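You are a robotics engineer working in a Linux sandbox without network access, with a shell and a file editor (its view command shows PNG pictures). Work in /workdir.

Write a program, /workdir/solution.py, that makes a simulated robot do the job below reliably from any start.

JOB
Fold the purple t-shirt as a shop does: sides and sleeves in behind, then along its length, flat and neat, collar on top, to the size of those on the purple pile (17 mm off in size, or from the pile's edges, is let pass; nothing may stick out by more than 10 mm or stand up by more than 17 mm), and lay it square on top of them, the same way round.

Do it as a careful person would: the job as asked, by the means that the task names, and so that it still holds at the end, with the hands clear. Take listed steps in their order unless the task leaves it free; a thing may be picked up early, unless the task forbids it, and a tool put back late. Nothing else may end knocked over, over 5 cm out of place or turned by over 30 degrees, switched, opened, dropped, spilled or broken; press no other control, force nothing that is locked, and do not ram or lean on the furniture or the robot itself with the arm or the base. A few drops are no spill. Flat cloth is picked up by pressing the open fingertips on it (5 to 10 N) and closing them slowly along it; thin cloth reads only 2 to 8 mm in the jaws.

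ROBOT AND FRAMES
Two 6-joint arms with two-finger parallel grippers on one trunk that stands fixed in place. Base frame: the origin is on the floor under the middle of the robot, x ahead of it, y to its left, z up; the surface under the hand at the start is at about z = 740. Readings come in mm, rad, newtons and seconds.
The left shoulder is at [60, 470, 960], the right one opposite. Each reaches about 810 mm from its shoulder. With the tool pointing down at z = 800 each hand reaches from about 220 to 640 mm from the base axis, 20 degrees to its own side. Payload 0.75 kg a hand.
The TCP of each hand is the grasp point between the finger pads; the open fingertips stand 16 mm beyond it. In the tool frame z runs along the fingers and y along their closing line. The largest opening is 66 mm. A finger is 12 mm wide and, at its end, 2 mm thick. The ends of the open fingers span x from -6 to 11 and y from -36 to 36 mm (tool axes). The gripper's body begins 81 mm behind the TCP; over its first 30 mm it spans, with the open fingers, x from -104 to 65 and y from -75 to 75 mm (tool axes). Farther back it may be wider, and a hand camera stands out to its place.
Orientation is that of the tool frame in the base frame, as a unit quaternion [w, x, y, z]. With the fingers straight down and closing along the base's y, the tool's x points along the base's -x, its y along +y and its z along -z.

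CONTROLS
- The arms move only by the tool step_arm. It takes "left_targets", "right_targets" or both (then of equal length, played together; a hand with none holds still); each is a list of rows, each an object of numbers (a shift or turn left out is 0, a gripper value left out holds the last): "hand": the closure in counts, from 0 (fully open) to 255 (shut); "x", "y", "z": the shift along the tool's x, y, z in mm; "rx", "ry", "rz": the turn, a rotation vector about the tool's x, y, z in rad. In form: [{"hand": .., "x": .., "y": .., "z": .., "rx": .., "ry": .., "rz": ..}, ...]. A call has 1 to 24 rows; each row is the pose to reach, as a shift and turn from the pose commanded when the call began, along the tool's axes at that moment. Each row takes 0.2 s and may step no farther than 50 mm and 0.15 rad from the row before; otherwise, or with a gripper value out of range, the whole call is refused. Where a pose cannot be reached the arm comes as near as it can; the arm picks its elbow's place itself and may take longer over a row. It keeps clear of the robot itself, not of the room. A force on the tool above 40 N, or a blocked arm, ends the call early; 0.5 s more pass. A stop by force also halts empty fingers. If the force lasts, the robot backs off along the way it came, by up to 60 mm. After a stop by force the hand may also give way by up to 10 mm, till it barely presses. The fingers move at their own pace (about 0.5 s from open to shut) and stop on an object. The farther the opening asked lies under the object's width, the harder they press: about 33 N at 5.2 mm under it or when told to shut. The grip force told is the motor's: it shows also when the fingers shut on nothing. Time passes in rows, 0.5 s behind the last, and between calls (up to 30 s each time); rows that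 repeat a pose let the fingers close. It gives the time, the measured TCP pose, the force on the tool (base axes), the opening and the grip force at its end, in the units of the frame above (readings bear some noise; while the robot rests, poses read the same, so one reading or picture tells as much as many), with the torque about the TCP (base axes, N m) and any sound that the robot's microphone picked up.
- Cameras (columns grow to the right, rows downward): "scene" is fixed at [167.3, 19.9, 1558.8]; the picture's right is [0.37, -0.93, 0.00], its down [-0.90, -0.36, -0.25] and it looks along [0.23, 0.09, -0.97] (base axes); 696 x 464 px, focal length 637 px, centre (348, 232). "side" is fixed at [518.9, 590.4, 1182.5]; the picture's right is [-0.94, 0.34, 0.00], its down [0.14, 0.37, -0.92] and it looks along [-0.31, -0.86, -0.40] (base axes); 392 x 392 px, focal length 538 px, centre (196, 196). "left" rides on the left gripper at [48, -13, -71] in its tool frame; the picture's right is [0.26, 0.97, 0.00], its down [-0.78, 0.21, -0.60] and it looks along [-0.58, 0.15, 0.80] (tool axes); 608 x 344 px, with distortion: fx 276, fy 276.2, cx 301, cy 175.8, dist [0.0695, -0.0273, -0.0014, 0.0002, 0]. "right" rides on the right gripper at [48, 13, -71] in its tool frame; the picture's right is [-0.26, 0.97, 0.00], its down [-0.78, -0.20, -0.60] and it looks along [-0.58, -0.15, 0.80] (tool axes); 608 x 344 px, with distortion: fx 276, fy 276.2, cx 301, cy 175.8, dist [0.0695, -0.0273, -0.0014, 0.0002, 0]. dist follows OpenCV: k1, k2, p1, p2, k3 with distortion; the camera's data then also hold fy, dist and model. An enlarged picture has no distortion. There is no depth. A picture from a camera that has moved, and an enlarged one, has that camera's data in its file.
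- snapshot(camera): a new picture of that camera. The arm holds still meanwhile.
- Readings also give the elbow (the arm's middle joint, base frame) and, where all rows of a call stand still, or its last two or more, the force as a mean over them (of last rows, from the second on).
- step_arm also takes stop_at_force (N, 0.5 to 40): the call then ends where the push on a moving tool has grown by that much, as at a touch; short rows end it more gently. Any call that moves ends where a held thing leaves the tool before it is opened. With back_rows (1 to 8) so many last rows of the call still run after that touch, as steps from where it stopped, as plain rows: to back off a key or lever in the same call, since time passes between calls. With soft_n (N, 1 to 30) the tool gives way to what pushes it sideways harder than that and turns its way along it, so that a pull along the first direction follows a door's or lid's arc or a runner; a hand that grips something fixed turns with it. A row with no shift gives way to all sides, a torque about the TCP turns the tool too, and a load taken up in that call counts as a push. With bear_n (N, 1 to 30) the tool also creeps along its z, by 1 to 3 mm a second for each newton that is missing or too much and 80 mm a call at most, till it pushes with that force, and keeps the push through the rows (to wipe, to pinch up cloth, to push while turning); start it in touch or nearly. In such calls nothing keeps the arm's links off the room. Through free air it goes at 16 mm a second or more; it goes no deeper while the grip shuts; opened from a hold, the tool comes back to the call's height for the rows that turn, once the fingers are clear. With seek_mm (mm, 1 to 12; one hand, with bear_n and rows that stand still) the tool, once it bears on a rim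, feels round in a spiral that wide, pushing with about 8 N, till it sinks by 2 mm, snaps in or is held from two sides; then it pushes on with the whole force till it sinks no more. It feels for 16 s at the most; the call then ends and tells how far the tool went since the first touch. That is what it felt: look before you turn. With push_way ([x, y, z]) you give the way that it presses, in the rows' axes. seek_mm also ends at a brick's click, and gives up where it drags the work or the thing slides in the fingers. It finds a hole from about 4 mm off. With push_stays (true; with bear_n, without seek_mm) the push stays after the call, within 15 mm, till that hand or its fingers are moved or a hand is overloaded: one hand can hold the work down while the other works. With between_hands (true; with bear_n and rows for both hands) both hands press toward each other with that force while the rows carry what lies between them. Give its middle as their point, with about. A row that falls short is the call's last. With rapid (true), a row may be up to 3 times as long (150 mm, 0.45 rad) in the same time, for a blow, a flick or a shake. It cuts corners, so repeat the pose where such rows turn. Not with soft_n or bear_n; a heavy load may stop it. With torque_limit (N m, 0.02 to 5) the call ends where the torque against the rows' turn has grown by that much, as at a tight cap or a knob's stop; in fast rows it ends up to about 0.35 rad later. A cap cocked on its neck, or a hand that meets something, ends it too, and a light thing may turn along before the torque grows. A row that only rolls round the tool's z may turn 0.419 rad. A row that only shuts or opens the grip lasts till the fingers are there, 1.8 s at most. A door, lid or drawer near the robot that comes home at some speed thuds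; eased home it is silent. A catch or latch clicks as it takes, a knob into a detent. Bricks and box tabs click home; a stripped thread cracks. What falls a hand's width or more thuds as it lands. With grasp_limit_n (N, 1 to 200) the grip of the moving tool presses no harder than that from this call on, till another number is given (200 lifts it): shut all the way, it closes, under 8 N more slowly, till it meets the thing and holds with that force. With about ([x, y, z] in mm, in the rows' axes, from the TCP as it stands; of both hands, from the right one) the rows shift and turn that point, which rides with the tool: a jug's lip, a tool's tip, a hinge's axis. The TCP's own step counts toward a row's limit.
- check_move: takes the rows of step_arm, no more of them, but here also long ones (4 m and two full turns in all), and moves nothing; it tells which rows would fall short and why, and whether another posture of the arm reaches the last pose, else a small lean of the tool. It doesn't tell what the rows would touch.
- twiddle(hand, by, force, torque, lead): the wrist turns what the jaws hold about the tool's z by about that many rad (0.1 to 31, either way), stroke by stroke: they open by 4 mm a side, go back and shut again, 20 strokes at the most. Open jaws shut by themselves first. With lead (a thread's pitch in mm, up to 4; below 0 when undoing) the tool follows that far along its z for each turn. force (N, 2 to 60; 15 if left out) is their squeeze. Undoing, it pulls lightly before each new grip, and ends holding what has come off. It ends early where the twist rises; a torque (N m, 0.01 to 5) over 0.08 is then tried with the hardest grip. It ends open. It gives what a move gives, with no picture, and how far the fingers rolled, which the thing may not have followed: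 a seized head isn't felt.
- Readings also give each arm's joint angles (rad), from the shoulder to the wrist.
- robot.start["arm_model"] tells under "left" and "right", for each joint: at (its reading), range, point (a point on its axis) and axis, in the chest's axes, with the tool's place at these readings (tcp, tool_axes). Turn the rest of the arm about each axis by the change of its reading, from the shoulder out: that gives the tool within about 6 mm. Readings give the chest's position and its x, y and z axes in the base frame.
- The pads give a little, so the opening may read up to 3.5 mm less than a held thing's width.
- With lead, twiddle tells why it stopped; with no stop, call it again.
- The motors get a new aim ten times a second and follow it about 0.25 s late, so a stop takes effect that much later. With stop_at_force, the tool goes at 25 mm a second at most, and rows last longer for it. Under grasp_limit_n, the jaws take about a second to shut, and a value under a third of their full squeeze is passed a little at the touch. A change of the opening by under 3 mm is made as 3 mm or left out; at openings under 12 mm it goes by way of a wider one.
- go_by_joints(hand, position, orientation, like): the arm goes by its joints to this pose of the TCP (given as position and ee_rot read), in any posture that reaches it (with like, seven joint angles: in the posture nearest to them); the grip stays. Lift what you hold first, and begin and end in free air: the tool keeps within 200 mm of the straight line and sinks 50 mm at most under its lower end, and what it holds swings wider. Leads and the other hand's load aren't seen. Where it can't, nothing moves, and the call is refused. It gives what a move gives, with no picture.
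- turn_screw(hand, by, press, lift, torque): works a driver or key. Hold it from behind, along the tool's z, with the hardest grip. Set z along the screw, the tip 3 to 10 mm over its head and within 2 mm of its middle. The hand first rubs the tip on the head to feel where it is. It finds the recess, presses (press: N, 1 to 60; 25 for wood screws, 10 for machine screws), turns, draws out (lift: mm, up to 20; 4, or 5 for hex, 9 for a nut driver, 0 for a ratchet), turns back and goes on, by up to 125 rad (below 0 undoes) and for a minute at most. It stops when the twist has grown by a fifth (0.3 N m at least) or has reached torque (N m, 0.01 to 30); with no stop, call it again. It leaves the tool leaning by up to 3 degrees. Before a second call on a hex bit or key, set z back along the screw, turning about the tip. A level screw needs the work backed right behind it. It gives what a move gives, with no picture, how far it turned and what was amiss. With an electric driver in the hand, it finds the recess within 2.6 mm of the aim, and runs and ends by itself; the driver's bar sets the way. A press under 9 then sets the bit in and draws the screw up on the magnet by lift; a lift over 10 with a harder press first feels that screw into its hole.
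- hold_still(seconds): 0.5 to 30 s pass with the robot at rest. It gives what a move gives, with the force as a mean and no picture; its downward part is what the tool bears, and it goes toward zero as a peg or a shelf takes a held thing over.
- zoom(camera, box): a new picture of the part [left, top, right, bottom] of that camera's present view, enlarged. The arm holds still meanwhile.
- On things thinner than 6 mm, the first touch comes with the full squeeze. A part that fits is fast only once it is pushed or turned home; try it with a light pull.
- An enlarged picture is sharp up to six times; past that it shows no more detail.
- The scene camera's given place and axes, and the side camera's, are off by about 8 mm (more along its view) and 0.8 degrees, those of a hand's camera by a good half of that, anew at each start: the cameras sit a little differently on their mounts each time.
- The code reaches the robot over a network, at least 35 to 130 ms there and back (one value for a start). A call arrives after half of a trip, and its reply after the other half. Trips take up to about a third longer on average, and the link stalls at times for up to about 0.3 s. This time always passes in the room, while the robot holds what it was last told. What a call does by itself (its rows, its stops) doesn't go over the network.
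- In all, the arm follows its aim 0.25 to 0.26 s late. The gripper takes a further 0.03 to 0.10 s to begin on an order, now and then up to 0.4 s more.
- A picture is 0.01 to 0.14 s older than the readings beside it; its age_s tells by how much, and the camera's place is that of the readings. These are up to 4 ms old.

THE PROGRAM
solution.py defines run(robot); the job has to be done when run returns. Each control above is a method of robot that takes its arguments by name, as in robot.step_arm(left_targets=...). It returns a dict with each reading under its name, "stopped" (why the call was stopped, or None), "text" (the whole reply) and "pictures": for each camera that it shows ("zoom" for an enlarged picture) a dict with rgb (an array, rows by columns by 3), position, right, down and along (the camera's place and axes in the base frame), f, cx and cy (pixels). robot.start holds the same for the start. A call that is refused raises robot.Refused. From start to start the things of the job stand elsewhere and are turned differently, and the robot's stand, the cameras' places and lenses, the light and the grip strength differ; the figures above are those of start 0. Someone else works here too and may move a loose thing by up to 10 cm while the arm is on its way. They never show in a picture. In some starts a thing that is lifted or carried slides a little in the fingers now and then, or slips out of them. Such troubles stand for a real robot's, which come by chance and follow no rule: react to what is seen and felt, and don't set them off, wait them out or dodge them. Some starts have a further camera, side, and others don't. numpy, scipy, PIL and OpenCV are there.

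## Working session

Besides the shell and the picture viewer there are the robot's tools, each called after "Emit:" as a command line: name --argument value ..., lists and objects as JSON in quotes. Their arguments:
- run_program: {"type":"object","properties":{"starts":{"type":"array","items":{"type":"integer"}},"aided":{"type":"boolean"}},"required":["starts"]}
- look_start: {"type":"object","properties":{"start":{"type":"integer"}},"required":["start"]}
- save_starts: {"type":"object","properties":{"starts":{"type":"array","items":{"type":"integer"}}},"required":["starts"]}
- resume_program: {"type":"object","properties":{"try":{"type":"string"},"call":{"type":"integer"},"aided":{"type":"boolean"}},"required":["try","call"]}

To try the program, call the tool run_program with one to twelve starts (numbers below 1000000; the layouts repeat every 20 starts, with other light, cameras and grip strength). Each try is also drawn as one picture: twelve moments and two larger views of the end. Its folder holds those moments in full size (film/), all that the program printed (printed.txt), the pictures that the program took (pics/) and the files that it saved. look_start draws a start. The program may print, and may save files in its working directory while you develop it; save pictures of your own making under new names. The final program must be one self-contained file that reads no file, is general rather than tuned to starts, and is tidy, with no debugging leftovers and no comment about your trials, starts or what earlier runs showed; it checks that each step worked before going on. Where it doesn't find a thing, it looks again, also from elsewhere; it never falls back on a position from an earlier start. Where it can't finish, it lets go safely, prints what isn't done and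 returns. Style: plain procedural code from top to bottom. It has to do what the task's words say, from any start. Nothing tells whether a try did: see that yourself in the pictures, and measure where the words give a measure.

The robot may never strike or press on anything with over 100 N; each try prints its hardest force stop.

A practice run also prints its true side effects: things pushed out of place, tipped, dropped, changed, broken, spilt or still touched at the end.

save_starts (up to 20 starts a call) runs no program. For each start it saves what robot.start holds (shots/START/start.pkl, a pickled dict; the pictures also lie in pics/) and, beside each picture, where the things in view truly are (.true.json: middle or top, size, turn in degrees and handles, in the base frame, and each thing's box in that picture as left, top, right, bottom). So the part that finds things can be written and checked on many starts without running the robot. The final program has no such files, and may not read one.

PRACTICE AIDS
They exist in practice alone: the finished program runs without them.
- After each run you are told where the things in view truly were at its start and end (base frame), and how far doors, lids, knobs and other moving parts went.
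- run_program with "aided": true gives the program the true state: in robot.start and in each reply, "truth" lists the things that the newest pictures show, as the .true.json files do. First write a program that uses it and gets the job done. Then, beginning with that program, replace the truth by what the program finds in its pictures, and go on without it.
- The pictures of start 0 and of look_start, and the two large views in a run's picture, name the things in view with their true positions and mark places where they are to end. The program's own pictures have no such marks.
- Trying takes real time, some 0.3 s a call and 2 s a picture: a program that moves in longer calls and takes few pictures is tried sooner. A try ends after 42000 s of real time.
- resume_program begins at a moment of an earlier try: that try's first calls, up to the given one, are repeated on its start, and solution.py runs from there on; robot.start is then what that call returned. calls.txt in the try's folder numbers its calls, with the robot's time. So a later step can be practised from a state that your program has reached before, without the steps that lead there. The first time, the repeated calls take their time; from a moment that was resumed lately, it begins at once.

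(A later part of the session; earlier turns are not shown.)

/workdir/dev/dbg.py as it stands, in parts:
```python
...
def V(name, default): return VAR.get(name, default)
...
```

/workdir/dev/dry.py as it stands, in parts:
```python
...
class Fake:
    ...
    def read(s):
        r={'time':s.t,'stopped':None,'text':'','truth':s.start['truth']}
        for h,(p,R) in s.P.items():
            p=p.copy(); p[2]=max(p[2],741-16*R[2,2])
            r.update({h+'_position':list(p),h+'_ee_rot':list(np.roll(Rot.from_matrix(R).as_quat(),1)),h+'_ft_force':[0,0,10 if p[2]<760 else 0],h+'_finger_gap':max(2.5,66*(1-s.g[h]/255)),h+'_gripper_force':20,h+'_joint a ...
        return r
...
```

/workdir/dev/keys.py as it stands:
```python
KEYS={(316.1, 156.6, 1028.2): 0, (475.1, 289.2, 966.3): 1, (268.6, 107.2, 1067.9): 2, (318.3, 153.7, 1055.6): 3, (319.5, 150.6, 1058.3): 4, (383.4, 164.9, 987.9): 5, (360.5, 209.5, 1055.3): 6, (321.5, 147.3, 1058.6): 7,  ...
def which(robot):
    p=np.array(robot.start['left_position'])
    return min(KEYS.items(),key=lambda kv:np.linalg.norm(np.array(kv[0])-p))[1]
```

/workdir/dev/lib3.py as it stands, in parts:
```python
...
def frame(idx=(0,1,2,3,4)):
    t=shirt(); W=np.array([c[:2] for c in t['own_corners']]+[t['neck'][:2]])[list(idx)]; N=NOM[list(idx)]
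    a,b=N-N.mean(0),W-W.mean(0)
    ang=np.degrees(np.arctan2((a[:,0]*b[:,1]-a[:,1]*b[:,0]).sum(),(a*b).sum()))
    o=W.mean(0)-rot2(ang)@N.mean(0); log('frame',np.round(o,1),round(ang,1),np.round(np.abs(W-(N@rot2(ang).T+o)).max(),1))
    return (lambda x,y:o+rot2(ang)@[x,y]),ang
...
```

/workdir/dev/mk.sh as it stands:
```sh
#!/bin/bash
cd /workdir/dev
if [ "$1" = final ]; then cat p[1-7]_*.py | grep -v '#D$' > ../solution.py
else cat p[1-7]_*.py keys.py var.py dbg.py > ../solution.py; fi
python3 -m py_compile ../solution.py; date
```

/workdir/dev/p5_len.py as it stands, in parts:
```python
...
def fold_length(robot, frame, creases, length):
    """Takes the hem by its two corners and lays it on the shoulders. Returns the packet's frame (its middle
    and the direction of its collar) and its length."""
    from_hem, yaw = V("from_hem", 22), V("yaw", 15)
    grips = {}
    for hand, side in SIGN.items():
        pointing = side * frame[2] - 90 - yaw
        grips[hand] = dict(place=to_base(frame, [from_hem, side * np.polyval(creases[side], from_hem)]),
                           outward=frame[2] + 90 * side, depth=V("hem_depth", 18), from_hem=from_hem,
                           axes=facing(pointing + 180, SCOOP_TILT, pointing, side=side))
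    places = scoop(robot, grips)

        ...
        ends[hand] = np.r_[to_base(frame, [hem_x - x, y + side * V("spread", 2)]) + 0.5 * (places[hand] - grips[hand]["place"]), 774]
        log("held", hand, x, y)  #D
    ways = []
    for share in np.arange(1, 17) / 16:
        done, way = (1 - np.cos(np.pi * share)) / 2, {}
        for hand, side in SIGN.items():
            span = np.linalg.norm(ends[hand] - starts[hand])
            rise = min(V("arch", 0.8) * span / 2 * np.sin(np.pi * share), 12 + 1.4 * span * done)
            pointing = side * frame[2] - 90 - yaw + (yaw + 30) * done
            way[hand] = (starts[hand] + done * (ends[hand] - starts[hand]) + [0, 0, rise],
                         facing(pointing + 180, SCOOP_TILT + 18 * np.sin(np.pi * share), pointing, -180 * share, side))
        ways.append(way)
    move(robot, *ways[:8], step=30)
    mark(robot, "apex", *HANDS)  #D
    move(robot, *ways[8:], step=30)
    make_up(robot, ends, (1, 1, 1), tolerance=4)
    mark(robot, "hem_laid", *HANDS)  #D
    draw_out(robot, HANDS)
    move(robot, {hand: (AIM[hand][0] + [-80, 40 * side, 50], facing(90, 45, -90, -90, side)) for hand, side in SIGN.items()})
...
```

```bash
cd /workdir/dev; cat dry2.py; cat look.py v.py v2.py; python3 dry2.py 0 6 9 2>&1 | tail -40
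```

```text
import sys,os,numpy as np
from dry import Fake
os.makedirs('/tmp/dry',exist_ok=True); os.chdir('/tmp/dry')
for n in sys.argv[1:]:
    g={}; exec(compile(open('/workdir/solution.py').read(),'sol','exec'),g); g['DRY']=True
    f=Fake(int(n))
    def loc(robot,creases,guess=None,part=None): return np.array([200,19.7,0.]) if guess is None else np.array(guess,float)
    g['locate_shirt']=loc; g['corner_near']=lambda pic,e,d,**k:e; g['fit_shape']=lambda p,poly,fr,*a,**k:np.array(fr,float)
    g['side_line']=lambda *a,**k:np.array([4/431,90.5]); g['calibrate_mount']=lambda *a:None
    def edges(pic,z=0):
        fr=sys._getframe(1); L=fr.f_locals
        if fr.f_code.co_name=='scoop': return g['to_base'](L['edge_frame'],np.c_[np.zeros(60),np.linspace(-44,44,60)])
        return np.c_[np.full(60,236+218.),np.linspace(-20,90,60)]
    g['edge_points']=edges
    print('start',n); g['run'](f); print(' time',round(f.t),'calls',f.calls)
from vis0 import *
from mont import mont
import sys,glob,os
def top(pic,x0=170,x1=690,y0=-280,y1=320,s=0.75,z=745,C=None,R=None):
    xs=np.arange(x1,x0,-1/s); ys=np.arange(y1,y0,-1/s)
    Y,X=np.meshgrid(ys,xs); P=np.c_[X.ravel(),Y.ravel(),np.full(X.size,z)]
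    C=np.array(pic['position']) if C is None else C; R=axes(pic) if R is None else R
    c=(P-C)@R; n=c[:,:2]/np.maximum(c[:,2:],1); r2=(n*n).sum(1,keepdims=True); d=D(pic)
    n=n*(1+d[0]*np.minimum(r2,2)+d[1]*np.minimum(r2,2)**2)
    uv=(n*pic['f']+[pic['cx'],pic['cy']]).reshape(*X.shape,2).astype(np.float32)
    return np.ascontiguousarray(cv2.remap(pic['rgb'],uv[...,0],uv[...,1],cv2.INTER_CUBIC)[:,:,::-1])
def load(run,s): return pickle.load(open(glob.glob(f'/workdir/runs/{run:03d}_*{s}/log.pkl' if isinstance(s,str) else f'/workdir/runs/{run:03d}_start{s}/log.pkl')[0],'rb'))
def pics(L,tag,cam): return [r['pictures'][cam] for t,r,c in L if t==tag and cam in r.get('pictures',{})]
def lab(im,t):
    im=np.ascontiguousarray(im); cv2.putText(im,str(t),(4,18),0,0.6,(0,255,255),2); return im
def bgr(p): return np.ascontiguousarray(p['rgb'][:,:,::-1])
def bright(im): return np.clip(im*(215/np.percentile(im.max(2),90)),0,255).astype(np.uint8)
from look import *
import sys
L=load(int(sys.argv[1]),int(sys.argv[2])); ims=[]
tags=sys.argv[3].split(',')
for tag in tags:
    for cam in ('scene','side','left'):
        P=pics(L,tag,cam)
        if not P: ims.append(np.zeros((240,360,3),np.uint8)); continue
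        a=bright(bgr(P[-1]))
        if cam=='side': a=a[60:330]
        if cam=='left': a=a[:,50:560]
        ims.append(lab(cv2.resize(a,(390,262)),tag))
n=len(tags); ims=[ims[3*i+c] for k in range(0,n,4) for c in range(3) for i in range(k,min(n,k+4))]
mont(ims,'../pics/m.png',390,4)
from look import *
import sys
run=int(sys.argv[1]); S=[int(s) for s in sys.argv[2].split(',')]; tags=sys.argv[3].split(',')
box=[float(v) for v in sys.argv[4].split(',')] if len(sys.argv)>4 else (210,720,-190,190)
ims=[]
Ls={s:load(run,s) for s in S}
w=min(390,1560//len(S)); sc=w/(box[3]-box[2])
for tag in tags:
    i=-1
    if ':' in tag: tag,i=tag.split(':'); i=int(i)
    for s in S:
        P=pics(Ls[s],tag,'scene')
        im=bright(top(P[i],*box,sc,752)) if len(P)>max(i,0) else np.zeros((100,w,3),np.uint8)
        for k in range(int(box[2])//50*50,int(box[3]),50): cv2.line(im,(int((box[3]-k)*sc),im.shape[0]-8),(int((box[3]-k)*sc),im.shape[0]),(0,0,255),1)
        for k in range(int(box[0])//50*50,int(box[1]),50): cv2.line(im,(0,int((box[1]-k)*sc)),(8,int((box[1]-k)*sc)),(0,0,255),1)
        ims.append(lab(im,f'{s} {tag}'))
mont(ims,'../pics/m.png',w,len(S))
start 0
  call 14 run>fold_side>pinch left to [240. -72. 728.] err 0 jmargin 0.16 wrist 571 q6 1.20 clear -4
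  call 28 run>fold_side>pinch right to [240.  72. 728.] err 0 jmargin 0.16 wrist 571 q6 1.20 clear -4
  call 40 run>fold_length right to [646. -25. 774.] err 9 jmargin 0.00 wrist 575 q6 0.44 clear 20
  call 41 run>fold_length>draw_out right to [649. -20. 785.] err 13 jmargin 0.00 wrist 580 q6 0.44 clear 23
  call 42 run>fold_length>draw_out right to [614. -80. 845.] err 7 jmargin 0.00 wrist 568 q6 0.45 clear 31
 time 132 calls 63
start 6
  call 14 run>fold_side>pinch left to [240. -72. 728.] err 0 jmargin 0.16 wrist 571 q6 1.20 clear -4
  call 28 run>fold_side>pinch right to [240.  72. 728.] err 0 jmargin 0.16 wrist 571 q6 1.20 clear -4
  call 40 run>fold_length right to [646. -25. 774.] err 9 jmargin 0.00 wrist 575 q6 0.44 clear 20
  call 41 run>fold_length>draw_out right to [649. -20. 785.] err 13 jmargin 0.00 wrist 580 q6 0.44 clear 23
  call 42 run>fold_length>draw_out right to [614. -80. 845.] err 7 jmargin 0.00 wrist 568 q6 0.45 clear 31
 time 129 calls 63
start 9
  call 14 run>fold_side>pinch left to [240. -72. 728.] err 0 jmargin 0.16 wrist 571 q6 1.20 clear -4
  call 28 run>fold_side>pinch right to [240.  72. 728.] err 0 jmargin 0.16 wrist 571 q6 1.20 clear -4
  call 40 run>fold_length right to [646. -24. 774.] err 9 jmargin 0.00 wrist 576 q6 0.44 clear 20
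  call 41 run>fold_length>draw_out right to [649. -18. 785.] err 13 jmargin 0.00 wrist 581 q6 0.44 clear 23
  call 42 run>fold_length>draw_out right to [614. -79. 845.] err 7 jmargin 0.00 wrist 569 q6 0.45 clear 31
 time 132 calls 63
```

```bash
cd /workdir/dev; python3 - <<'E'
s=open('p5_len.py').read()
s=s.replace('V("yaw", 15)','V("yaw", 18)')
s=s.replace('pointing = side * frame[2] - 90 - yaw + (yaw + 30) * done','pointing = side * frame[2] - 90 - yaw + (yaw + (30 if side > 0 else 40)) * done')
s=s.replace('SCOOP_TILT + 18 * np.sin(np.pi * share), pointing','SCOOP_TILT + 18 * np.sin(np.pi * share) + 4 * done, pointing')
open('p5_len.py','w').write(s)
E
./mk.sh; python3 dry2.py 0 9 3 7 16 2>&1 | tail -40
```

```text
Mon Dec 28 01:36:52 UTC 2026
start 0
  call 14 run>fold_side>pinch left to [240. -72. 728.] err 0 jmargin 0.16 wrist 571 q6 1.20 clear -4
  call 28 run>fold_side>pinch right to [240.  72. 728.] err 0 jmargin 0.16 wrist 571 q6 1.20 clear -4
 time 133 calls 63
start 9
  call 14 run>fold_side>pinch left to [240. -72. 728.] err 0 jmargin 0.16 wrist 571 q6 1.20 clear -4
  call 28 run>fold_side>pinch right to [240.  72. 728.] err 0 jmargin 0.16 wrist 571 q6 1.20 clear -4
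 time 132 calls 63
start 3
  call 14 run>fold_side>pinch left to [240. -72. 728.] err 0 jmargin 0.16 wrist 571 q6 1.20 clear -4
  call 28 run>fold_side>pinch right to [240.  72. 728.] err 0 jmargin 0.16 wrist 571 q6 1.20 clear -4
  call 41 run>fold_length>draw_out right to [654. -14. 785.] err 1 jmargin 0.00 wrist 569 q6 0.25 clear 15
 time 130 calls 63
start 7
  call 14 run>fold_side>pinch left to [240. -72. 728.] err 0 jmargin 0.16 wrist 571 q6 1.20 clear -4
  call 28 run>fold_side>pinch right to [240.  72. 728.] err 0 jmargin 0.16 wrist 571 q6 1.20 clear -4
  call 41 run>fold_length>draw_out right to [653. -16. 785.] err 0 jmargin 0.00 wrist 567 q6 0.26 clear 15
 time 133 calls 63
start 16
  call 14 run>fold_side>pinch left to [240. -72. 728.] err 0 jmargin 0.16 wrist 571 q6 1.20 clear -4
  call 28 run>fold_side>pinch right to [240.  72. 728.] err 0 jmargin 0.16 wrist 571 q6 1.20 clear -4
 time 131 calls 63
```

Emit:
run_program --starts '[0,1,3,6,7,9,10,16]' --aided true

```text
start 0: the program ran to its end; ended at 97 s after 100 calls; force stops 0; side effects: none; picture: runs/013_start0/film.png
truly, at the start (base frame, mm): purple t-shirt middle [431.0, 20.0, 742.0], its own corners (two of the hem, then the upper outer ends) [[200.0, -147.0, 742.0], [200.0, 186.0, 742.0], [546.0, 272.0, 743.0], [546.0, -232.0, 743.0]], the middle of its top edge [634.0, 20.0, 742.0], 100% lying open; folded purple t-shirt middle [380.0, 494.0, 771.0], turned -59.0 degrees; folded purple t-shirt middle [392.0, 489.0, 750.0], turned -62.0 degrees
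truly, at the end (base frame, mm): purple t-shirt middle [455.0, 6.0, 747.0], its own corners (two of the hem, then the upper outer ends) [[246.0, -27.0, 759.0], [244.0, 16.0, 754.0], [572.0, -23.0, 760.0], [528.0, 34.0, 757.0]], the middle of its top edge [656.0, 23.0, 742.0], 54% lying open; folded purple t-shirt middle [380.0, 494.0, 771.0], turned -59.0 degrees; folded purple t-shirt middle [392.0, 489.0, 750.0], turned -62.0 degrees
SHORT 88.5 ['_run_code', 'fold_side']
FAILED the cloth's edge was not where it seemed to be

start 1: the program ran to its end; ended at 88 s after 93 calls; force stops 0; side effects: none; picture: runs/013_start1/film.png
truly, at the start (base frame, mm): purple t-shirt middle [431.0, 20.0, 742.0], its own corners (two of the hem, then the upper outer ends) [[200.0, -147.0, 742.0], [200.0, 186.0, 742.0], [546.0, 272.0, 743.0], [546.0, -232.0, 743.0]], the middle of its top edge [634.0, 20.0, 742.0], 100% lying open; folded purple t-shirt middle [449.0, 488.0, 771.0], turned -88.0 degrees; folded purple t-shirt middle [460.0, 482.0, 750.0], turned -90.0 degrees
truly, at the end (base frame, mm): purple t-shirt middle [458.0, 23.0, 746.0], its own corners (two of the hem, then the upper outer ends) [[249.0, -39.0, 751.0], [250.0, 19.0, 754.0], [574.0, 4.0, 763.0], [531.0, 70.0, 752.0]], the middle of its top edge [659.0, 47.0, 742.0], 56% lying open; folded purple t-shirt middle [460.0, 482.0, 750.0], turned -90.0 degrees; folded purple t-shirt middle [449.0, 488.0, 771.0], turned -88.0 degrees
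FAILED the cloth's edge was not where it seemed to be

start 3: the program ran to its end; ended at 84 s after 83 calls; force stops 0; side effects: none; picture: runs/013_start3/film.png
truly, at the start (base frame, mm): purple t-shirt middle [431.0, 20.0, 742.0], its own corners (two of the hem, then the upper outer ends) [[200.0, -147.0, 742.0], [200.0, 186.0, 742.0], [546.0, 272.0, 743.0], [546.0, -232.0, 743.0]], the middle of its top edge [634.0, 20.0, 742.0], 100% lying open; folded purple t-shirt middle [357.0, 418.0, 771.0], turned -108.0 degrees; confetti tube middle [570.0, -474.0, 845.0], turned -95.0 degrees; folded purple t-shirt middle [363.0, 409.0, 750.0], turned -111.0 degrees
truly, at the end (base frame, mm): purple t-shirt middle [448.0, 54.0, 747.0], its own corners (two of the hem, then the upper outer ends) [[232.0, -24.0, 756.0], [231.0, 60.0, 760.0], [558.0, 33.0, 753.0], [533.0, 112.0, 748.0]], the middle of its top edge [646.0, 87.0, 742.0], 53% lying open; folded purple t-shirt middle [363.0, 409.0, 750.0], turned -111.0 degrees; folded purple t-shirt middle [357.0, 418.0, 771.0], turned -108.0 degrees
SHORT 84.4 ['fold_length', 'scoop']
FAILED the cloth's edge was not where it seemed to be

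start 6: the program ran to its end; ended at 99 s after 99 calls; force stops 0; side effects: none; picture: runs/013_start6/film.png
truly, at the start (base frame, mm): purple t-shirt middle [431.0, 20.0, 742.0], its own corners (two of the hem, then the upper outer ends) [[200.0, -147.0, 742.0], [200.0, 186.0, 742.0], [546.0, 272.0, 743.0], [546.0, -232.0, 743.0]], the middle of its top edge [634.0, 20.0, 742.0], 100% lying open; folded purple t-shirt middle [321.0, 401.0, 771.0], turned -94.0 degrees; folded purple t-shirt middle [331.0, 388.0, 750.0], turned -97.0 degrees; confetti tube middle [570.0, -474.0, 845.0], turned -95.0 degrees
truly, at the end (base frame, mm): purple t-shirt middle [451.0, 11.0, 747.0], its own corners (two of the hem, then the upper outer ends) [[244.0, -29.0, 749.0], [238.0, 26.0, 753.0], [564.0, -30.0, 763.0], [523.0, 48.0, 751.0]], the middle of its top edge [653.0, 34.0, 742.0], 55% lying open; folded purple t-shirt middle [331.0, 388.0, 750.0], turned -97.0 degrees; folded purple t-shirt middle [321.0, 401.0, 771.0], turned -94.0 degrees
FAILED the cloth's edge was not where it seemed to be

start 7: the program ran to its end; ended at 85 s after 92 calls; force stops 0; side effects: none; picture: runs/013_start7/film.png
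truly, at the start (base frame, mm): purple t-shirt middle [431.0, 20.0, 742.0], its own corners (two of the hem, then the upper outer ends) [[200.0, -147.0, 742.0], [200.0, 186.0, 742.0], [546.0, 272.0, 743.0], [546.0, -232.0, 743.0]], the middle of its top edge [634.0, 20.0, 742.0], 100% lying open; confetti tube middle [570.0, -474.0, 845.0], turned -95.0 degrees; folded purple t-shirt middle [378.0, 486.0, 771.0], turned -71.0 degrees
truly, at the end (base frame, mm): purple t-shirt middle [457.0, 48.0, 748.0], its own corners (two of the hem, then the upper outer ends) [[245.0, -12.0, 749.0], [240.0, 74.0, 756.0], [568.0, 27.0, 764.0], [556.0, 95.0, 758.0]], the middle of its top edge [657.0, 71.0, 742.0], 53% lying open; folded purple t-shirt middle [378.0, 486.0, 771.0], turned -71.0 degrees; folded purple t-shirt middle [391.0, 485.0, 750.0], turned -73.0 degrees
FAILED the cloth's edge was not where it seemed to be

start 9: the program ran to its end; ended at 93 s after 85 calls; force stops 0; side effects: none; picture: runs/013_start9/film.png
truly, at the start (base frame, mm): purple t-shirt middle [431.0, 20.0, 742.0], its own corners (two of the hem, then the upper outer ends) [[200.0, -147.0, 742.0], [200.0, 186.0, 742.0], [546.0, 272.0, 743.0], [546.0, -232.0, 743.0]], the middle of its top edge [634.0, 20.0, 742.0], 100% lying open; folded purple t-shirt middle [361.0, 522.0, 771.0], turned -75.0 degrees; folded purple t-shirt middle [374.0, 524.0, 750.0], turned -77.0 degrees; confetti tube middle [570.0, -474.0, 845.0], turned -95.0 degrees
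truly, at the end (base frame, mm): purple t-shirt middle [454.0, 34.0, 746.0], its own corners (two of the hem, then the upper outer ends) [[239.0, -29.0, 756.0], [234.0, 58.0, 756.0], [568.0, 10.0, 757.0], [556.0, 75.0, 758.0]], the middle of its top edge [654.0, 49.0, 742.0], 55% lying open; folded purple t-shirt middle [361.0, 522.0, 771.0], turned -75.0 degrees; folded purple t-shirt middle [374.0, 524.0, 750.0], turned -77.0 degrees
SHORT 92.8 ['fold_length', 'scoop']
FAILED the cloth's edge was not where it seemed to be

start 10: the program ran to its end; ended at 90 s after 85 calls; force stops 0; side effects: none; picture: runs/013_start10/film.png
truly, at the start (base frame, mm): purple t-shirt middle [431.0, 20.0, 742.0], its own corners (two of the hem, then the upper outer ends) [[200.0, -147.0, 742.0], [200.0, 186.0, 742.0], [546.0, 272.0, 743.0], [546.0, -232.0, 743.0]], the middle of its top edge [634.0, 20.0, 742.0], 100% lying open; folded purple t-shirt middle [385.0, 513.0, 771.0], turned -82.0 degrees; folded purple t-shirt middle [399.0, 512.0, 750.0], turned -85.0 degrees; bubble tub middle [568.0, -467.0, 1172.0], turned -89.0 degrees
truly, at the end (base frame, mm): purple t-shirt middle [452.0, 48.0, 747.0], its own corners (two of the hem, then the upper outer ends) [[230.0, -2.0, 753.0], [236.0, 82.0, 759.0], [563.0, 19.0, 757.0], [548.0, 102.0, 755.0]], the middle of its top edge [653.0, 53.0, 742.0], 54% lying open; folded purple t-shirt middle [399.0, 512.0, 750.0], turned -85.0 degrees; folded purple t-shirt middle [385.0, 513.0, 771.0], turned -82.0 degrees
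FAILED the cloth's edge was not where it seemed to be

start 16: the program ran to its end; ended at 89 s after 89 calls; force stops 0; side effects: none; picture: runs/013_start16/film.png
truly, at the start (base frame, mm): purple t-shirt middle [431.0, 20.0, 742.0], its own corners (two of the hem, then the upper outer ends) [[200.0, -147.0, 742.0], [200.0, 186.0, 742.0], [546.0, 272.0, 743.0], [546.0, -232.0, 743.0]], the middle of its top edge [634.0, 20.0, 742.0], 100% lying open; folded purple t-shirt middle [376.0, 406.0, 771.0], turned -72.0 degrees; folded purple t-shirt middle [389.0, 406.0, 750.0], turned -75.0 degrees
truly, at the end (base frame, mm): purple t-shirt middle [464.0, 32.0, 746.0], its own corners (two of the hem, then the upper outer ends) [[240.0, -7.0, 755.0], [252.0, 66.0, 759.0], [571.0, -11.0, 763.0], [567.0, 75.0, 754.0]], the middle of its top edge [664.0, 31.0, 742.0], 54% lying open; folded purple t-shirt middle [376.0, 406.0, 771.0], turned -72.0 degrees; folded purple t-shirt middle [389.0, 406.0, 750.0], turned -75.0 degrees
FAILED the cloth's edge was not where it seemed to be
```

```bash
cd /workdir/dev; for s in 0 1 3 6 7 9 10 16; do echo "== $s"; grep -v '^  t=' ../runs/013_start$s/out.txt | grep -v '^  ' | cut -c1-170; done; python3 v2.py 13 0,1,3,6,7,9,10,16 side:0,side:1
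```

```text
== 0
shirt [216.8, 35.8, 0.5]
mount left [45.6, -8.9, -67.4] 0.7
mount right [50.1, 7.1, -78.4] 0.9
survey [545.0, 278.6] [545.3, -242.2] [199.1, 18.0] 0.0
shirt [238.4, 89.2, 0.5]
#slid own [[242.0, -77.0], [238.0, 256.0], [581.0, 347.0], [585.0, -158.0]] neck [671.0, 95.0, 742.0] top 748.0 c [470.0, 93.0, 742.0]
corner [0.6, -7.7]
corner [-6.4, -1.5]
shirt [228.5, -38.6, 1.5]
#dragged own [[253.0, -180.0], [229.0, 130.0], [575.0, 221.0], [573.0, -277.0]] neck [662.0, -32.0, 742.0] top 753.0 c [462.0, -32.0, 742.0]
crease [101.6, 99.0, 96.5] 10.9 3.8
crease [82.1, 90.4, 98.7] -8.0 1.6
#fixed own [[246.0, -73.0], [229.0, 131.0], [575.0, 221.0], [576.0, 10.0]] neck [661.0, -32.0, 742.0] top 780.0 c [460.0, 0.0, 745.0]
shirt [229.8, -36.8, 0.2]
#side own [[234.0, -65.0], [232.0, 133.0], [577.0, 215.0], [566.0, 20.0]] neck [662.0, -36.0, 742.0] top 760.0 c [460.0, -2.0, 744.0]
folded [88.7, 89.9, 91.1] [90.5, 92.5, 94.5]
shirt [236.6, -59.9, -0.8]
#slid own [[251.0, -84.0], [240.0, 120.0], [572.0, 206.0], [534.0, -25.0]] neck [664.0, -45.0, 742.0] top 763.0 c [463.0, -23.0, 744.0]
shirt [226.1, -76.2, -0.7]
#slid own [[250.0, -109.0], [242.0, 96.0], [572.0, 175.0], [530.0, -54.0]] neck [661.0, -77.0, 742.0] top 762.0 c [460.0, -52.0, 744.0]
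shirt [240.9, -94.5, -0.3]
#slid own [[260.0, -129.0], [246.0, 75.0], [582.0, 161.0], [543.0, -70.0]] neck [673.0, -90.0, 742.0] top 762.0 c [472.0, -68.0, 744.0]
corner [10.1, 4.8]
corner [-11.8, 5.1]
shirt [228.1, 13.2, 1.1]
#dragged own [[247.0, 1.0], [257.0, 184.0], [573.0, 286.0], [532.0, 59.0]] neck [662.0, 38.0, 742.0] top 764.0 c [460.0, 62.0, 744.0]
crease [118.3, 110.7, 103.0] 12.0 9.3
crease [108.4, 105.9, 103.4] 12.0 7.7
#fixed own [[245.0, -26.0], [242.0, 15.0], [579.0, -29.0], [530.0, 29.0]] neck [657.0, 22.0, 742.0] top 767.0 c [456.0, 4.0, 747.0]
shirt [229.1, -0.9, 0.1]
#side own [[246.0, -27.0], [244.0, 16.0], [572.0, -23.0], [528.0, 34.0]] neck [656.0, 23.0, 742.0] top 769.0 c [455.0, 6.0, 747.0]
folded [78.1, 96.7, 115.3] [92.3, 95.1, 97.9]
FAILED Traceback (most recent call last):
<run_path>.Slipped: the cloth's edge was not where it seemed to be

== 1
shirt [209.0, 21.6, 0.3]
mount left [49.2, -13.5, -67.0] 0.5
mount right [45.0, 11.3, -66.3] 1.3
survey [542.6, 280.6] [544.1, -244.1] [197.4, 17.2] 0.2
shirt [232.2, 88.7, 1.0]
#slid own [[244.0, -77.0], [237.0, 256.0], [581.0, 349.0], [586.0, -154.0]] neck [671.0, 99.0, 742.0] top 748.0 c [471.0, 95.0, 742.0]
corner [11.6, 1.9]
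corner [-2.0, -5.0]
shirt [229.6, -43.0, 1.8]
#dragged own [[251.0, -180.0], [230.0, 129.0], [576.0, 221.0], [579.0, -275.0]] neck [667.0, -31.0, 742.0] top 756.0 c [465.0, -33.0, 742.0]
crease [90.2, 89.2, 88.1] -0.5 -5.1
crease [90.4, 88.8, 87.2] -0.3 -5.8
#fixed own [[247.0, -86.0], [235.0, 131.0], [582.0, 209.0], [571.0, -12.0]] neck [663.0, -42.0, 742.0] top 779.0 c [462.0, -9.0, 744.0]
shirt [226.6, -40.1, -2.0]
#side own [[240.0, -83.0], [240.0, 132.0], [587.0, 200.0], [565.0, 6.0]] neck [664.0, -55.0, 742.0] top 759.0 c [463.0, -14.0, 744.0]
folded [93.1, 87.9, 82.6] [90.5, 92.5, 94.5]
shirt [226.6, -59.6, -1.5]
#slid own [[252.0, -96.0], [249.0, 115.0], [579.0, 189.0], [539.0, -28.0]] neck [665.0, -64.0, 742.0] top 762.0 c [465.0, -35.0, 744.0]
shirt [231.5, -94.9, -1.2]
#slid own [[258.0, -133.0], [252.0, 79.0], [582.0, 155.0], [543.0, -62.0]] neck [670.0, -96.0, 742.0] top 760.0 c [470.0, -69.0, 744.0]
corner [23.7, 2.8]
corner [-7.0, 11.5]
shirt [227.4, 19.6, 0.5]
#dragged own [[250.0, -2.0], [262.0, 186.0], [580.0, 285.0], [540.0, 72.0]] neck [666.0, 36.0, 742.0] top 768.0 c [465.0, 64.0, 744.0]
crease [104.3, 106.5, 108.8] 12.0 5.3
crease [100.5, 102.6, 104.7] 12.0 1.2
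#fixed own [[249.0, -38.0], [248.0, 15.0], [578.0, 1.0], [531.0, 67.0]] neck [659.0, 45.0, 742.0] top 764.0 c [458.0, 21.0, 747.0]
shirt [235.6, -5.0, 4.6]
#side own [[249.0, -39.0], [250.0, 19.0], [574.0, 4.0], [531.0, 70.0]] neck [659.0, 47.0, 742.0] top 763.0 c [458.0, 23.0, 746.0]
folded [88.6, 101.0, 113.5] [87.9, 97.1, 106.4]
FAILED Traceback (most recent call last):
<run_path>.Slipped: the cloth's edge was not where it seemed to be

== 3
shirt [186.8, 28.7, -0.4]
mount left [43.9, -12.2, -71.3] 0.6
mount right [49.9, 15.4, -69.4] 0.3
survey [537.1, 283.9] [539.6, -243.8] [192.4, 18.4] 0.3
shirt [235.7, 91.9, 1.0]
#slid own [[255.0, -77.0], [244.0, 256.0], [588.0, 350.0], [589.0, -152.0]] neck [678.0, 99.0, 742.0] top 750.0 c [478.0, 97.0, 742.0]
corner [20.5, 9.4]
corner [-3.4, -7.5]
shirt [222.2, -47.8, 3.4]
#dragged own [[253.0, -184.0], [222.0, 123.0], [564.0, 224.0], [582.0, -277.0]] neck [662.0, -25.0, 742.0] top 753.0 c [460.0, -33.0, 742.0]
crease [94.6, 90.1, 85.6] 3.8 -6.3
crease [92.5, 88.9, 85.2] 1.7 -7.0
#fixed own [[238.0, -84.0], [230.0, 128.0], [575.0, 204.0], [557.0, -12.0]] neck [656.0, -50.0, 742.0] top 763.0 c [455.0, -13.0, 744.0]
shirt [216.5, -37.9, -3.1]
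#side own [[227.0, -72.0], [238.0, 131.0], [586.0, 193.0], [552.0, -16.0]] neck [656.0, -64.0, 742.0] top 763.0 c [457.0, -18.0, 744.0]
folded [87.5, 86.5, 85.5] [90.5, 92.5, 94.5]
shirt [219.7, -91.5, -1.5]
#slid own [[235.0, -129.0], [252.0, 90.0], [581.0, 153.0], [551.0, -58.0]] neck [659.0, -102.0, 742.0] top 762.0 c [462.0, -63.0, 744.0]
shirt [241.8, -92.9, -0.7]
#slid own [[250.0, -129.0], [261.0, 90.0], [600.0, 155.0], [566.0, -55.0]] neck [675.0, -101.0, 742.0] top 761.0 c [477.0, -61.0, 744.0]
corner [22.9, 7.2]
corner [-0.0, 11.9]
shirt [216.7, 38.1, -0.7]
#dragged own [[229.0, 4.0], [258.0, 193.0], [586.0, 276.0], [551.0, 80.0]] neck [660.0, 31.0, 742.0] top 760.0 c [460.0, 73.0, 744.0]
crease [110.0, 99.1, 88.1] 12.0 -8.0
crease [100.6, 97.1, 93.5] 6.7 -6.5
#fixed own [[228.0, -14.0], [234.0, 60.0], [556.0, 24.0], [534.0, 99.0]] neck [646.0, 66.0, 742.0] top 767.0 c [446.0, 47.0, 747.0]
shirt [213.4, 3.5, 10.9]
#side own [[232.0, -24.0], [231.0, 60.0], [558.0, 33.0], [533.0, 112.0]] neck [646.0, 87.0, 742.0] top 769.0 c [448.0, 54.0, 747.0]
folded [96.1, 94.4, 92.6] [93.5, 98.5, 103.5]
FAILED Traceback (most recent call last):
<run_path>.Slipped: the cloth's edge was not where it seemed to be

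== 6
shirt [198.9, 24.1, 1.1]
mount left [45.0, -11.7, -70.6] 0.6
mount right [48.1, 13.4, -69.7] 0.5
survey [544.2, 279.7] [544.5, -241.5] [198.3, 18.9] 0.0
shirt [235.9, 92.3, 0.1]
#slid own [[242.0, -75.0], [240.0, 258.0], [584.0, 347.0], [583.0, -157.0]] neck [671.0, 95.0, 742.0] top 748.0 c [471.0, 94.0, 742.0]
corner [8.6, -4.7]
corner [-3.9, -0.8]
shirt [233.3, -43.3, 1.9]
#dragged own [[257.0, -181.0], [228.0, 127.0], [573.0, 221.0], [580.0, -274.0]] neck [665.0, -30.0, 742.0] top 752.0 c [464.0, -33.0, 742.0]
crease [95.0, 92.1, 89.2] 4.3 -3.3
crease [89.1, 90.8, 92.5] -1.4 -1.8
#fixed own [[251.0, -77.0], [229.0, 127.0], [573.0, 221.0], [582.0, -6.0]] neck [665.0, -30.0, 742.0] top 780.0 c [463.0, -5.0, 744.0]
shirt [234.5, -41.6, 0.1]
#side own [[241.0, -73.0], [235.0, 130.0], [581.0, 211.0], [572.0, 10.0]] neck [665.0, -42.0, 742.0] top 762.0 c [463.0, -8.0, 744.0]
folded [81.6, 87.0, 92.4] [90.5, 92.5, 94.5]
shirt [241.4, -65.1, -0.9]
#slid own [[249.0, -90.0], [239.0, 127.0], [579.0, 208.0], [534.0, -21.0]] neck [664.0, -45.0, 742.0] top 761.0 c [462.0, -21.0, 744.0]
shirt [232.3, -73.0, 0.5]
#slid own [[245.0, -101.0], [244.0, 117.0], [580.0, 183.0], [527.0, -45.0]] neck [657.0, -73.0, 742.0] top 762.0 c [457.0, -41.0, 744.0]
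shirt [240.2, -91.2, -0.9]
#slid own [[250.0, -121.0], [249.0, 97.0], [591.0, 159.0], [533.0, -69.0]] neck [663.0, -98.0, 742.0] top 763.0 c [464.0, -63.0, 744.0]
corner [11.1, 24.3]
corner [-3.4, 7.7]
shirt [225.3, 0.3, 3.4]
#dragged own [[244.0, -5.0], [256.0, 191.0], [574.0, 284.0], [529.0, 59.0]] neck [660.0, 36.0, 742.0] top 762.0 c [458.0, 62.0, 744.0]
crease [136.9, 115.8, 94.7] 12.0 6.1
crease [122.4, 110.3, 98.1] 12.0 5.9
#fixed own [[244.0, -25.0], [239.0, 22.0], [575.0, -25.0], [524.0, 43.0]] neck [654.0, 29.0, 742.0] top 783.0 c [452.0, 9.0, 747.0]
shirt [232.4, -9.2, 2.6]
#side own [[244.0, -29.0], [238.0, 26.0], [564.0, -30.0], [523.0, 48.0]] neck [653.0, 34.0, 742.0] top 764.0 c [451.0, 11.0, 747.0]
folded [100.6, 103.9, 107.2] [99.4, 98.0, 96.6]
FAILED Traceback (most recent call last):
<run_path>.Slipped: the cloth's edge was not where it seemed to be

== 7
shirt [189.3, 21.3, 0.2]
mount left [45.4, -11.5, -66.6] 0.4
mount right [47.8, 12.1, -73.1] 0.7
survey [539.8, 282.6] [540.1, -241.5] [194.0, 20.4] 0.0
shirt [233.6, 84.5, 0.5]
#slid own [[251.0, -84.0], [244.0, 248.0], [590.0, 339.0], [589.0, -163.0]] neck [677.0, 89.0, 742.0] top 749.0 c [477.0, 87.0, 742.0]
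corner [19.8, 4.6]
corner [0.7, -4.9]
shirt [226.1, -44.3, 2.7]
#dragged own [[259.0, -187.0], [229.0, 124.0], [572.0, 223.0], [588.0, -278.0]] neck [668.0, -26.0, 742.0] top 756.0 c [466.0, -33.0, 742.0]
crease [98.8, 91.7, 84.6] 7.8 -6.2
crease [91.6, 87.7, 83.8] 0.7 -8.0
#fixed own [[245.0, -75.0], [238.0, 131.0], [580.0, 200.0], [568.0, -9.0]] neck [659.0, -50.0, 742.0] top 781.0 c [460.0, -13.0, 744.0]
shirt [216.3, -31.6, -4.6]
#side own [[238.0, -73.0], [247.0, 136.0], [586.0, 189.0], [567.0, -15.0]] neck [660.0, -68.0, 742.0] top 779.0 c [461.0, -19.0, 745.0]
folded [89.9, 87.0, 84.1] [90.5, 92.5, 94.5]
shirt [217.0, -99.6, -2.0]
#slid own [[240.0, -141.0], [254.0, 81.0], [579.0, 140.0], [565.0, -67.0]] neck [660.0, -114.0, 742.0] top 778.0 c [462.0, -75.0, 744.0]
shirt [238.7, -86.1, -1.7]
#slid own [[260.0, -129.0], [268.0, 93.0], [606.0, 153.0], [580.0, -50.0]] neck [680.0, -101.0, 742.0] top 773.0 c [481.0, -60.0, 744.0]
corner [28.5, 8.9]
corner [6.8, 7.1]
shirt [223.1, 36.1, -0.2]
#dragged own [[244.0, -3.0], [264.0, 191.0], [591.0, 273.0], [568.0, 82.0]] neck [667.0, 34.0, 742.0] top 771.0 c [467.0, 72.0, 744.0]
crease [102.8, 97.8, 92.9] 11.0 -7.1
crease [88.3, 94.3, 100.3] -2.9 -4.2
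#fixed own [[242.0, -8.0], [246.0, 70.0], [568.0, 25.0], [557.0, 84.0]] neck [656.0, 54.0, 742.0] top 784.0 c [457.0, 43.0, 748.0]
shirt [233.1, 22.3, 6.3]
#side own [[245.0, -12.0], [240.0, 74.0], [568.0, 27.0], [556.0, 95.0]] neck [657.0, 71.0, 742.0] top 782.0 c [457.0, 48.0, 748.0]
folded [88.9, 90.5, 92.2] [91.1, 98.0, 104.8]
FAILED Traceback (most recent call last):
<run_path>.Slipped: the cloth's edge was not where it seemed to be

== 9
shirt [187.1, 26.6, -0.7]
mount left [53.8, -12.3, -76.5] 0.5
mount right [48.6, 9.8, -67.7] 0.1
survey [542.5, 279.6] [545.4, -238.0] [197.9, 18.9] 0.3
shirt [234.0, 90.0, 0.8]
#slid own [[245.0, -78.0], [237.0, 255.0], [583.0, 348.0], [585.0, -157.0]] neck [671.0, 96.0, 742.0] top 748.0 c [471.0, 94.0, 742.0]
corner [9.6, -2.2]
corner [-2.6, -2.1]
shirt [226.2, -44.4, 2.5]
#dragged own [[253.0, -181.0], [225.0, 125.0], [570.0, 221.0], [574.0, -278.0]] neck [662.0, -31.0, 742.0] top 757.0 c [461.0, -35.0, 742.0]
crease [96.8, 94.9, 93.0] 6.1 0.1
crease [87.2, 90.8, 94.3] -3.2 -0.8
#fixed own [[247.0, -78.0], [225.0, 125.0], [570.0, 220.0], [571.0, 4.0]] neck [661.0, -32.0, 742.0] top 769.0 c [459.0, -4.0, 744.0]
shirt [229.1, -42.5, 1.3]
#side own [[237.0, -77.0], [229.0, 128.0], [572.0, 215.0], [565.0, 9.0]] neck [662.0, -35.0, 742.0] top 762.0 c [459.0, -6.0, 744.0]
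folded [91.2, 89.8, 88.5] [90.5, 92.5, 94.5]
shirt [228.9, -84.4, 0.3]
#slid own [[247.0, -121.0], [246.0, 91.0], [577.0, 171.0], [567.0, -38.0]] neck [665.0, -81.0, 742.0] top 762.0 c [467.0, -51.0, 744.0]
shirt [241.3, -90.4, 0.3]
#slid own [[259.0, -131.0], [250.0, 81.0], [590.0, 166.0], [577.0, -43.0]] neck [676.0, -87.0, 742.0] top 762.0 c [477.0, -57.0, 744.0]
corner [10.8, 9.7]
corner [-2.3, 7.6]
shirt [221.5, 32.9, -0.0]
#dragged own [[236.0, -1.0], [252.0, 186.0], [579.0, 280.0], [562.0, 80.0]] neck [660.0, 32.0, 742.0] top 761.0 c [460.0, 67.0, 744.0]
crease [98.1, 98.8, 99.5] 8.1 0.9
crease [93.8, 96.7, 99.5] 3.9 0.0
#fixed own [[235.0, -22.0], [235.0, 55.0], [570.0, 9.0], [558.0, 67.0]] neck [655.0, 41.0, 742.0] top 763.0 c [454.0, 31.0, 746.0]
shirt [231.2, 4.4, 6.3]
#side own [[239.0, -29.0], [234.0, 58.0], [568.0, 10.0], [556.0, 75.0]] neck [654.0, 49.0, 742.0] top 764.0 c [454.0, 34.0, 746.0]
folded [100.1, 99.0, 98.0] [89.8, 95.1, 100.5]
edge left [15.1, -4.2]
FAILED Traceback (most recent call last):
<run_path>.Slipped: the cloth's edge was not where it seemed to be

== 10
shirt [185.6, 22.9, -0.6]
mount left [44.8, -5.8, -67.2] 0.2
mount right [42.7, 15.0, -71.4] 0.8
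survey [540.0, 279.4] [542.1, -242.0] [195.0, 17.3] 0.2
shirt [236.0, 87.8, 1.2]
#slid own [[253.0, -79.0], [241.0, 253.0], [585.0, 349.0], [589.0, -154.0]] neck [675.0, 99.0, 742.0] top 749.0 c [475.0, 95.0, 742.0]
corner [15.0, 2.4]
corner [-5.0, -3.1]
shirt [225.4, -46.0, 3.2]
#dragged own [[255.0, -183.0], [224.0, 124.0], [567.0, 224.0], [578.0, -273.0]] neck [662.0, -26.0, 742.0] top 752.0 c [461.0, -32.0, 742.0]
crease [102.1, 92.4, 82.8] 10.9 -7.0
crease [86.7, 86.4, 86.1] -3.9 -7.5
#fixed own [[244.0, -75.0], [233.0, 130.0], [579.0, 203.0], [564.0, -12.0]] neck [655.0, -49.0, 742.0] top 774.0 c [457.0, -10.0, 744.0]
shirt [216.9, -36.2, -3.6]
#side own [[228.0, -73.0], [239.0, 132.0], [586.0, 193.0], [559.0, 1.0]] neck [655.0, -64.0, 742.0] top 760.0 c [457.0, -16.0, 744.0]
folded [92.0, 88.2, 84.4] [90.5, 92.5, 94.5]
shirt [220.3, -98.0, -1.5]
#slid own [[233.0, -132.0], [253.0, 84.0], [578.0, 147.0], [559.0, -49.0]] neck [661.0, -107.0, 742.0] top 758.0 c [462.0, -68.0, 744.0]
shirt [244.7, -99.2, 1.0]
#slid own [[252.0, -135.0], [252.0, 81.0], [597.0, 156.0], [569.0, -38.0]] neck [673.0, -95.0, 742.0] top 759.0 c [475.0, -60.0, 744.0]
corner [14.2, 12.1]
corner [2.6, 6.8]
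shirt [218.8, 42.7, -2.1]
#dragged own [[229.0, 5.0], [258.0, 190.0], [591.0, 279.0], [557.0, 90.0]] neck [659.0, 28.0, 742.0] top 762.0 c [460.0, 71.0, 744.0]
crease [92.3, 96.9, 101.4] 3.2 -1.8
crease [89.6, 95.2, 100.9] 0.5 -2.8
#fixed own [[228.0, 2.0], [238.0, 83.0], [561.0, 13.0], [549.0, 90.0]] neck [653.0, 38.0, 742.0] top 767.0 c [451.0, 42.0, 747.0]
shirt [213.8, 30.7, 2.5]
#side own [[230.0, -2.0], [236.0, 82.0], [563.0, 19.0], [548.0, 102.0]] neck [653.0, 53.0, 742.0] top 767.0 c [452.0, 48.0, 747.0]
folded [90.6, 95.7, 100.7] [89.0, 96.8, 104.6]
edge left [-14.1, 0.0]
FAILED Traceback (most recent call last):
<run_path>.Slipped: the cloth's edge was not where it seemed to be

== 16
shirt [198.2, 27.5, 0.1]
mount left [40.4, -12.6, -66.1] 0.8
mount right [43.3, 10.5, -67.5] 0.7
survey [541.9, 283.9] [548.3, -242.6] [199.1, 16.4] 0.7
shirt [233.5, 96.1, 0.3]
#slid own [[240.0, -69.0], [238.0, 264.0], [583.0, 351.0], [579.0, -153.0]] neck [669.0, 98.0, 742.0] top 748.0 c [468.0, 99.0, 742.0]
corner [12.7, 7.7]
corner [-7.2, -5.9]
shirt [230.2, -45.1, 2.4]
#dragged own [[255.0, -182.0], [227.0, 128.0], [574.0, 220.0], [576.0, -278.0]] neck [662.0, -32.0, 742.0] top 755.0 c [461.0, -34.0, 742.0]
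crease [91.6, 92.5, 93.4] 1.0 -0.7
#fixed own [[248.0, -87.0], [227.0, 129.0], [574.0, 220.0], [579.0, -3.0]] neck [662.0, -32.0, 742.0] top 778.0 c [460.0, -5.0, 745.0]
shirt [236.7, -46.7, 3.0]
#side own [[238.0, -77.0], [228.0, 129.0], [574.0, 220.0], [567.0, 13.0]] neck [662.0, -33.0, 742.0] top 764.0 c [460.0, -4.0, 744.0]
folded [90.3, 93.2, 96.1] [90.5, 92.5, 94.5]
shirt [235.2, -76.6, 0.7]
#slid own [[248.0, -110.0], [248.0, 101.0], [584.0, 178.0], [570.0, -29.0]] neck [667.0, -76.0, 742.0] top 763.0 c [469.0, -43.0, 744.0]
shirt [238.8, -97.4, 0.9]
#slid own [[252.0, -130.0], [255.0, 82.0], [585.0, 158.0], [574.0, -49.0]] neck [672.0, -94.0, 742.0] top 764.0 c [474.0, -64.0, 744.0]
corner [24.7, 12.3]
corner [-1.4, 6.4]
shirt [228.0, 25.2, 1.2]
#dragged own [[241.0, 0.0], [270.0, 198.0], [577.0, 275.0], [567.0, 77.0]] neck [664.0, 30.0, 742.0] top 767.0 c [465.0, 63.0, 744.0]
crease [98.4, 94.2, 90.1] 7.4 -0.7
crease [89.2, 89.9, 90.5] -1.5 -2.2
#fixed own [[240.0, -6.0], [256.0, 67.0], [577.0, -5.0], [566.0, 73.0]] neck [664.0, 30.0, 742.0] top 769.0 c [464.0, 30.0, 746.0]
shirt [240.2, 22.1, 2.1]
#side own [[240.0, -7.0], [252.0, 66.0], [571.0, -11.0], [567.0, 75.0]] neck [664.0, 31.0, 742.0] top 763.0 c [464.0, 32.0, 746.0]
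folded [96.0, 92.7, 89.3] [90.7, 91.8, 92.9]
FAILED Traceback (most recent call last):
<run_path>.Slipped: the cloth's edge was not where it seemed to be
```

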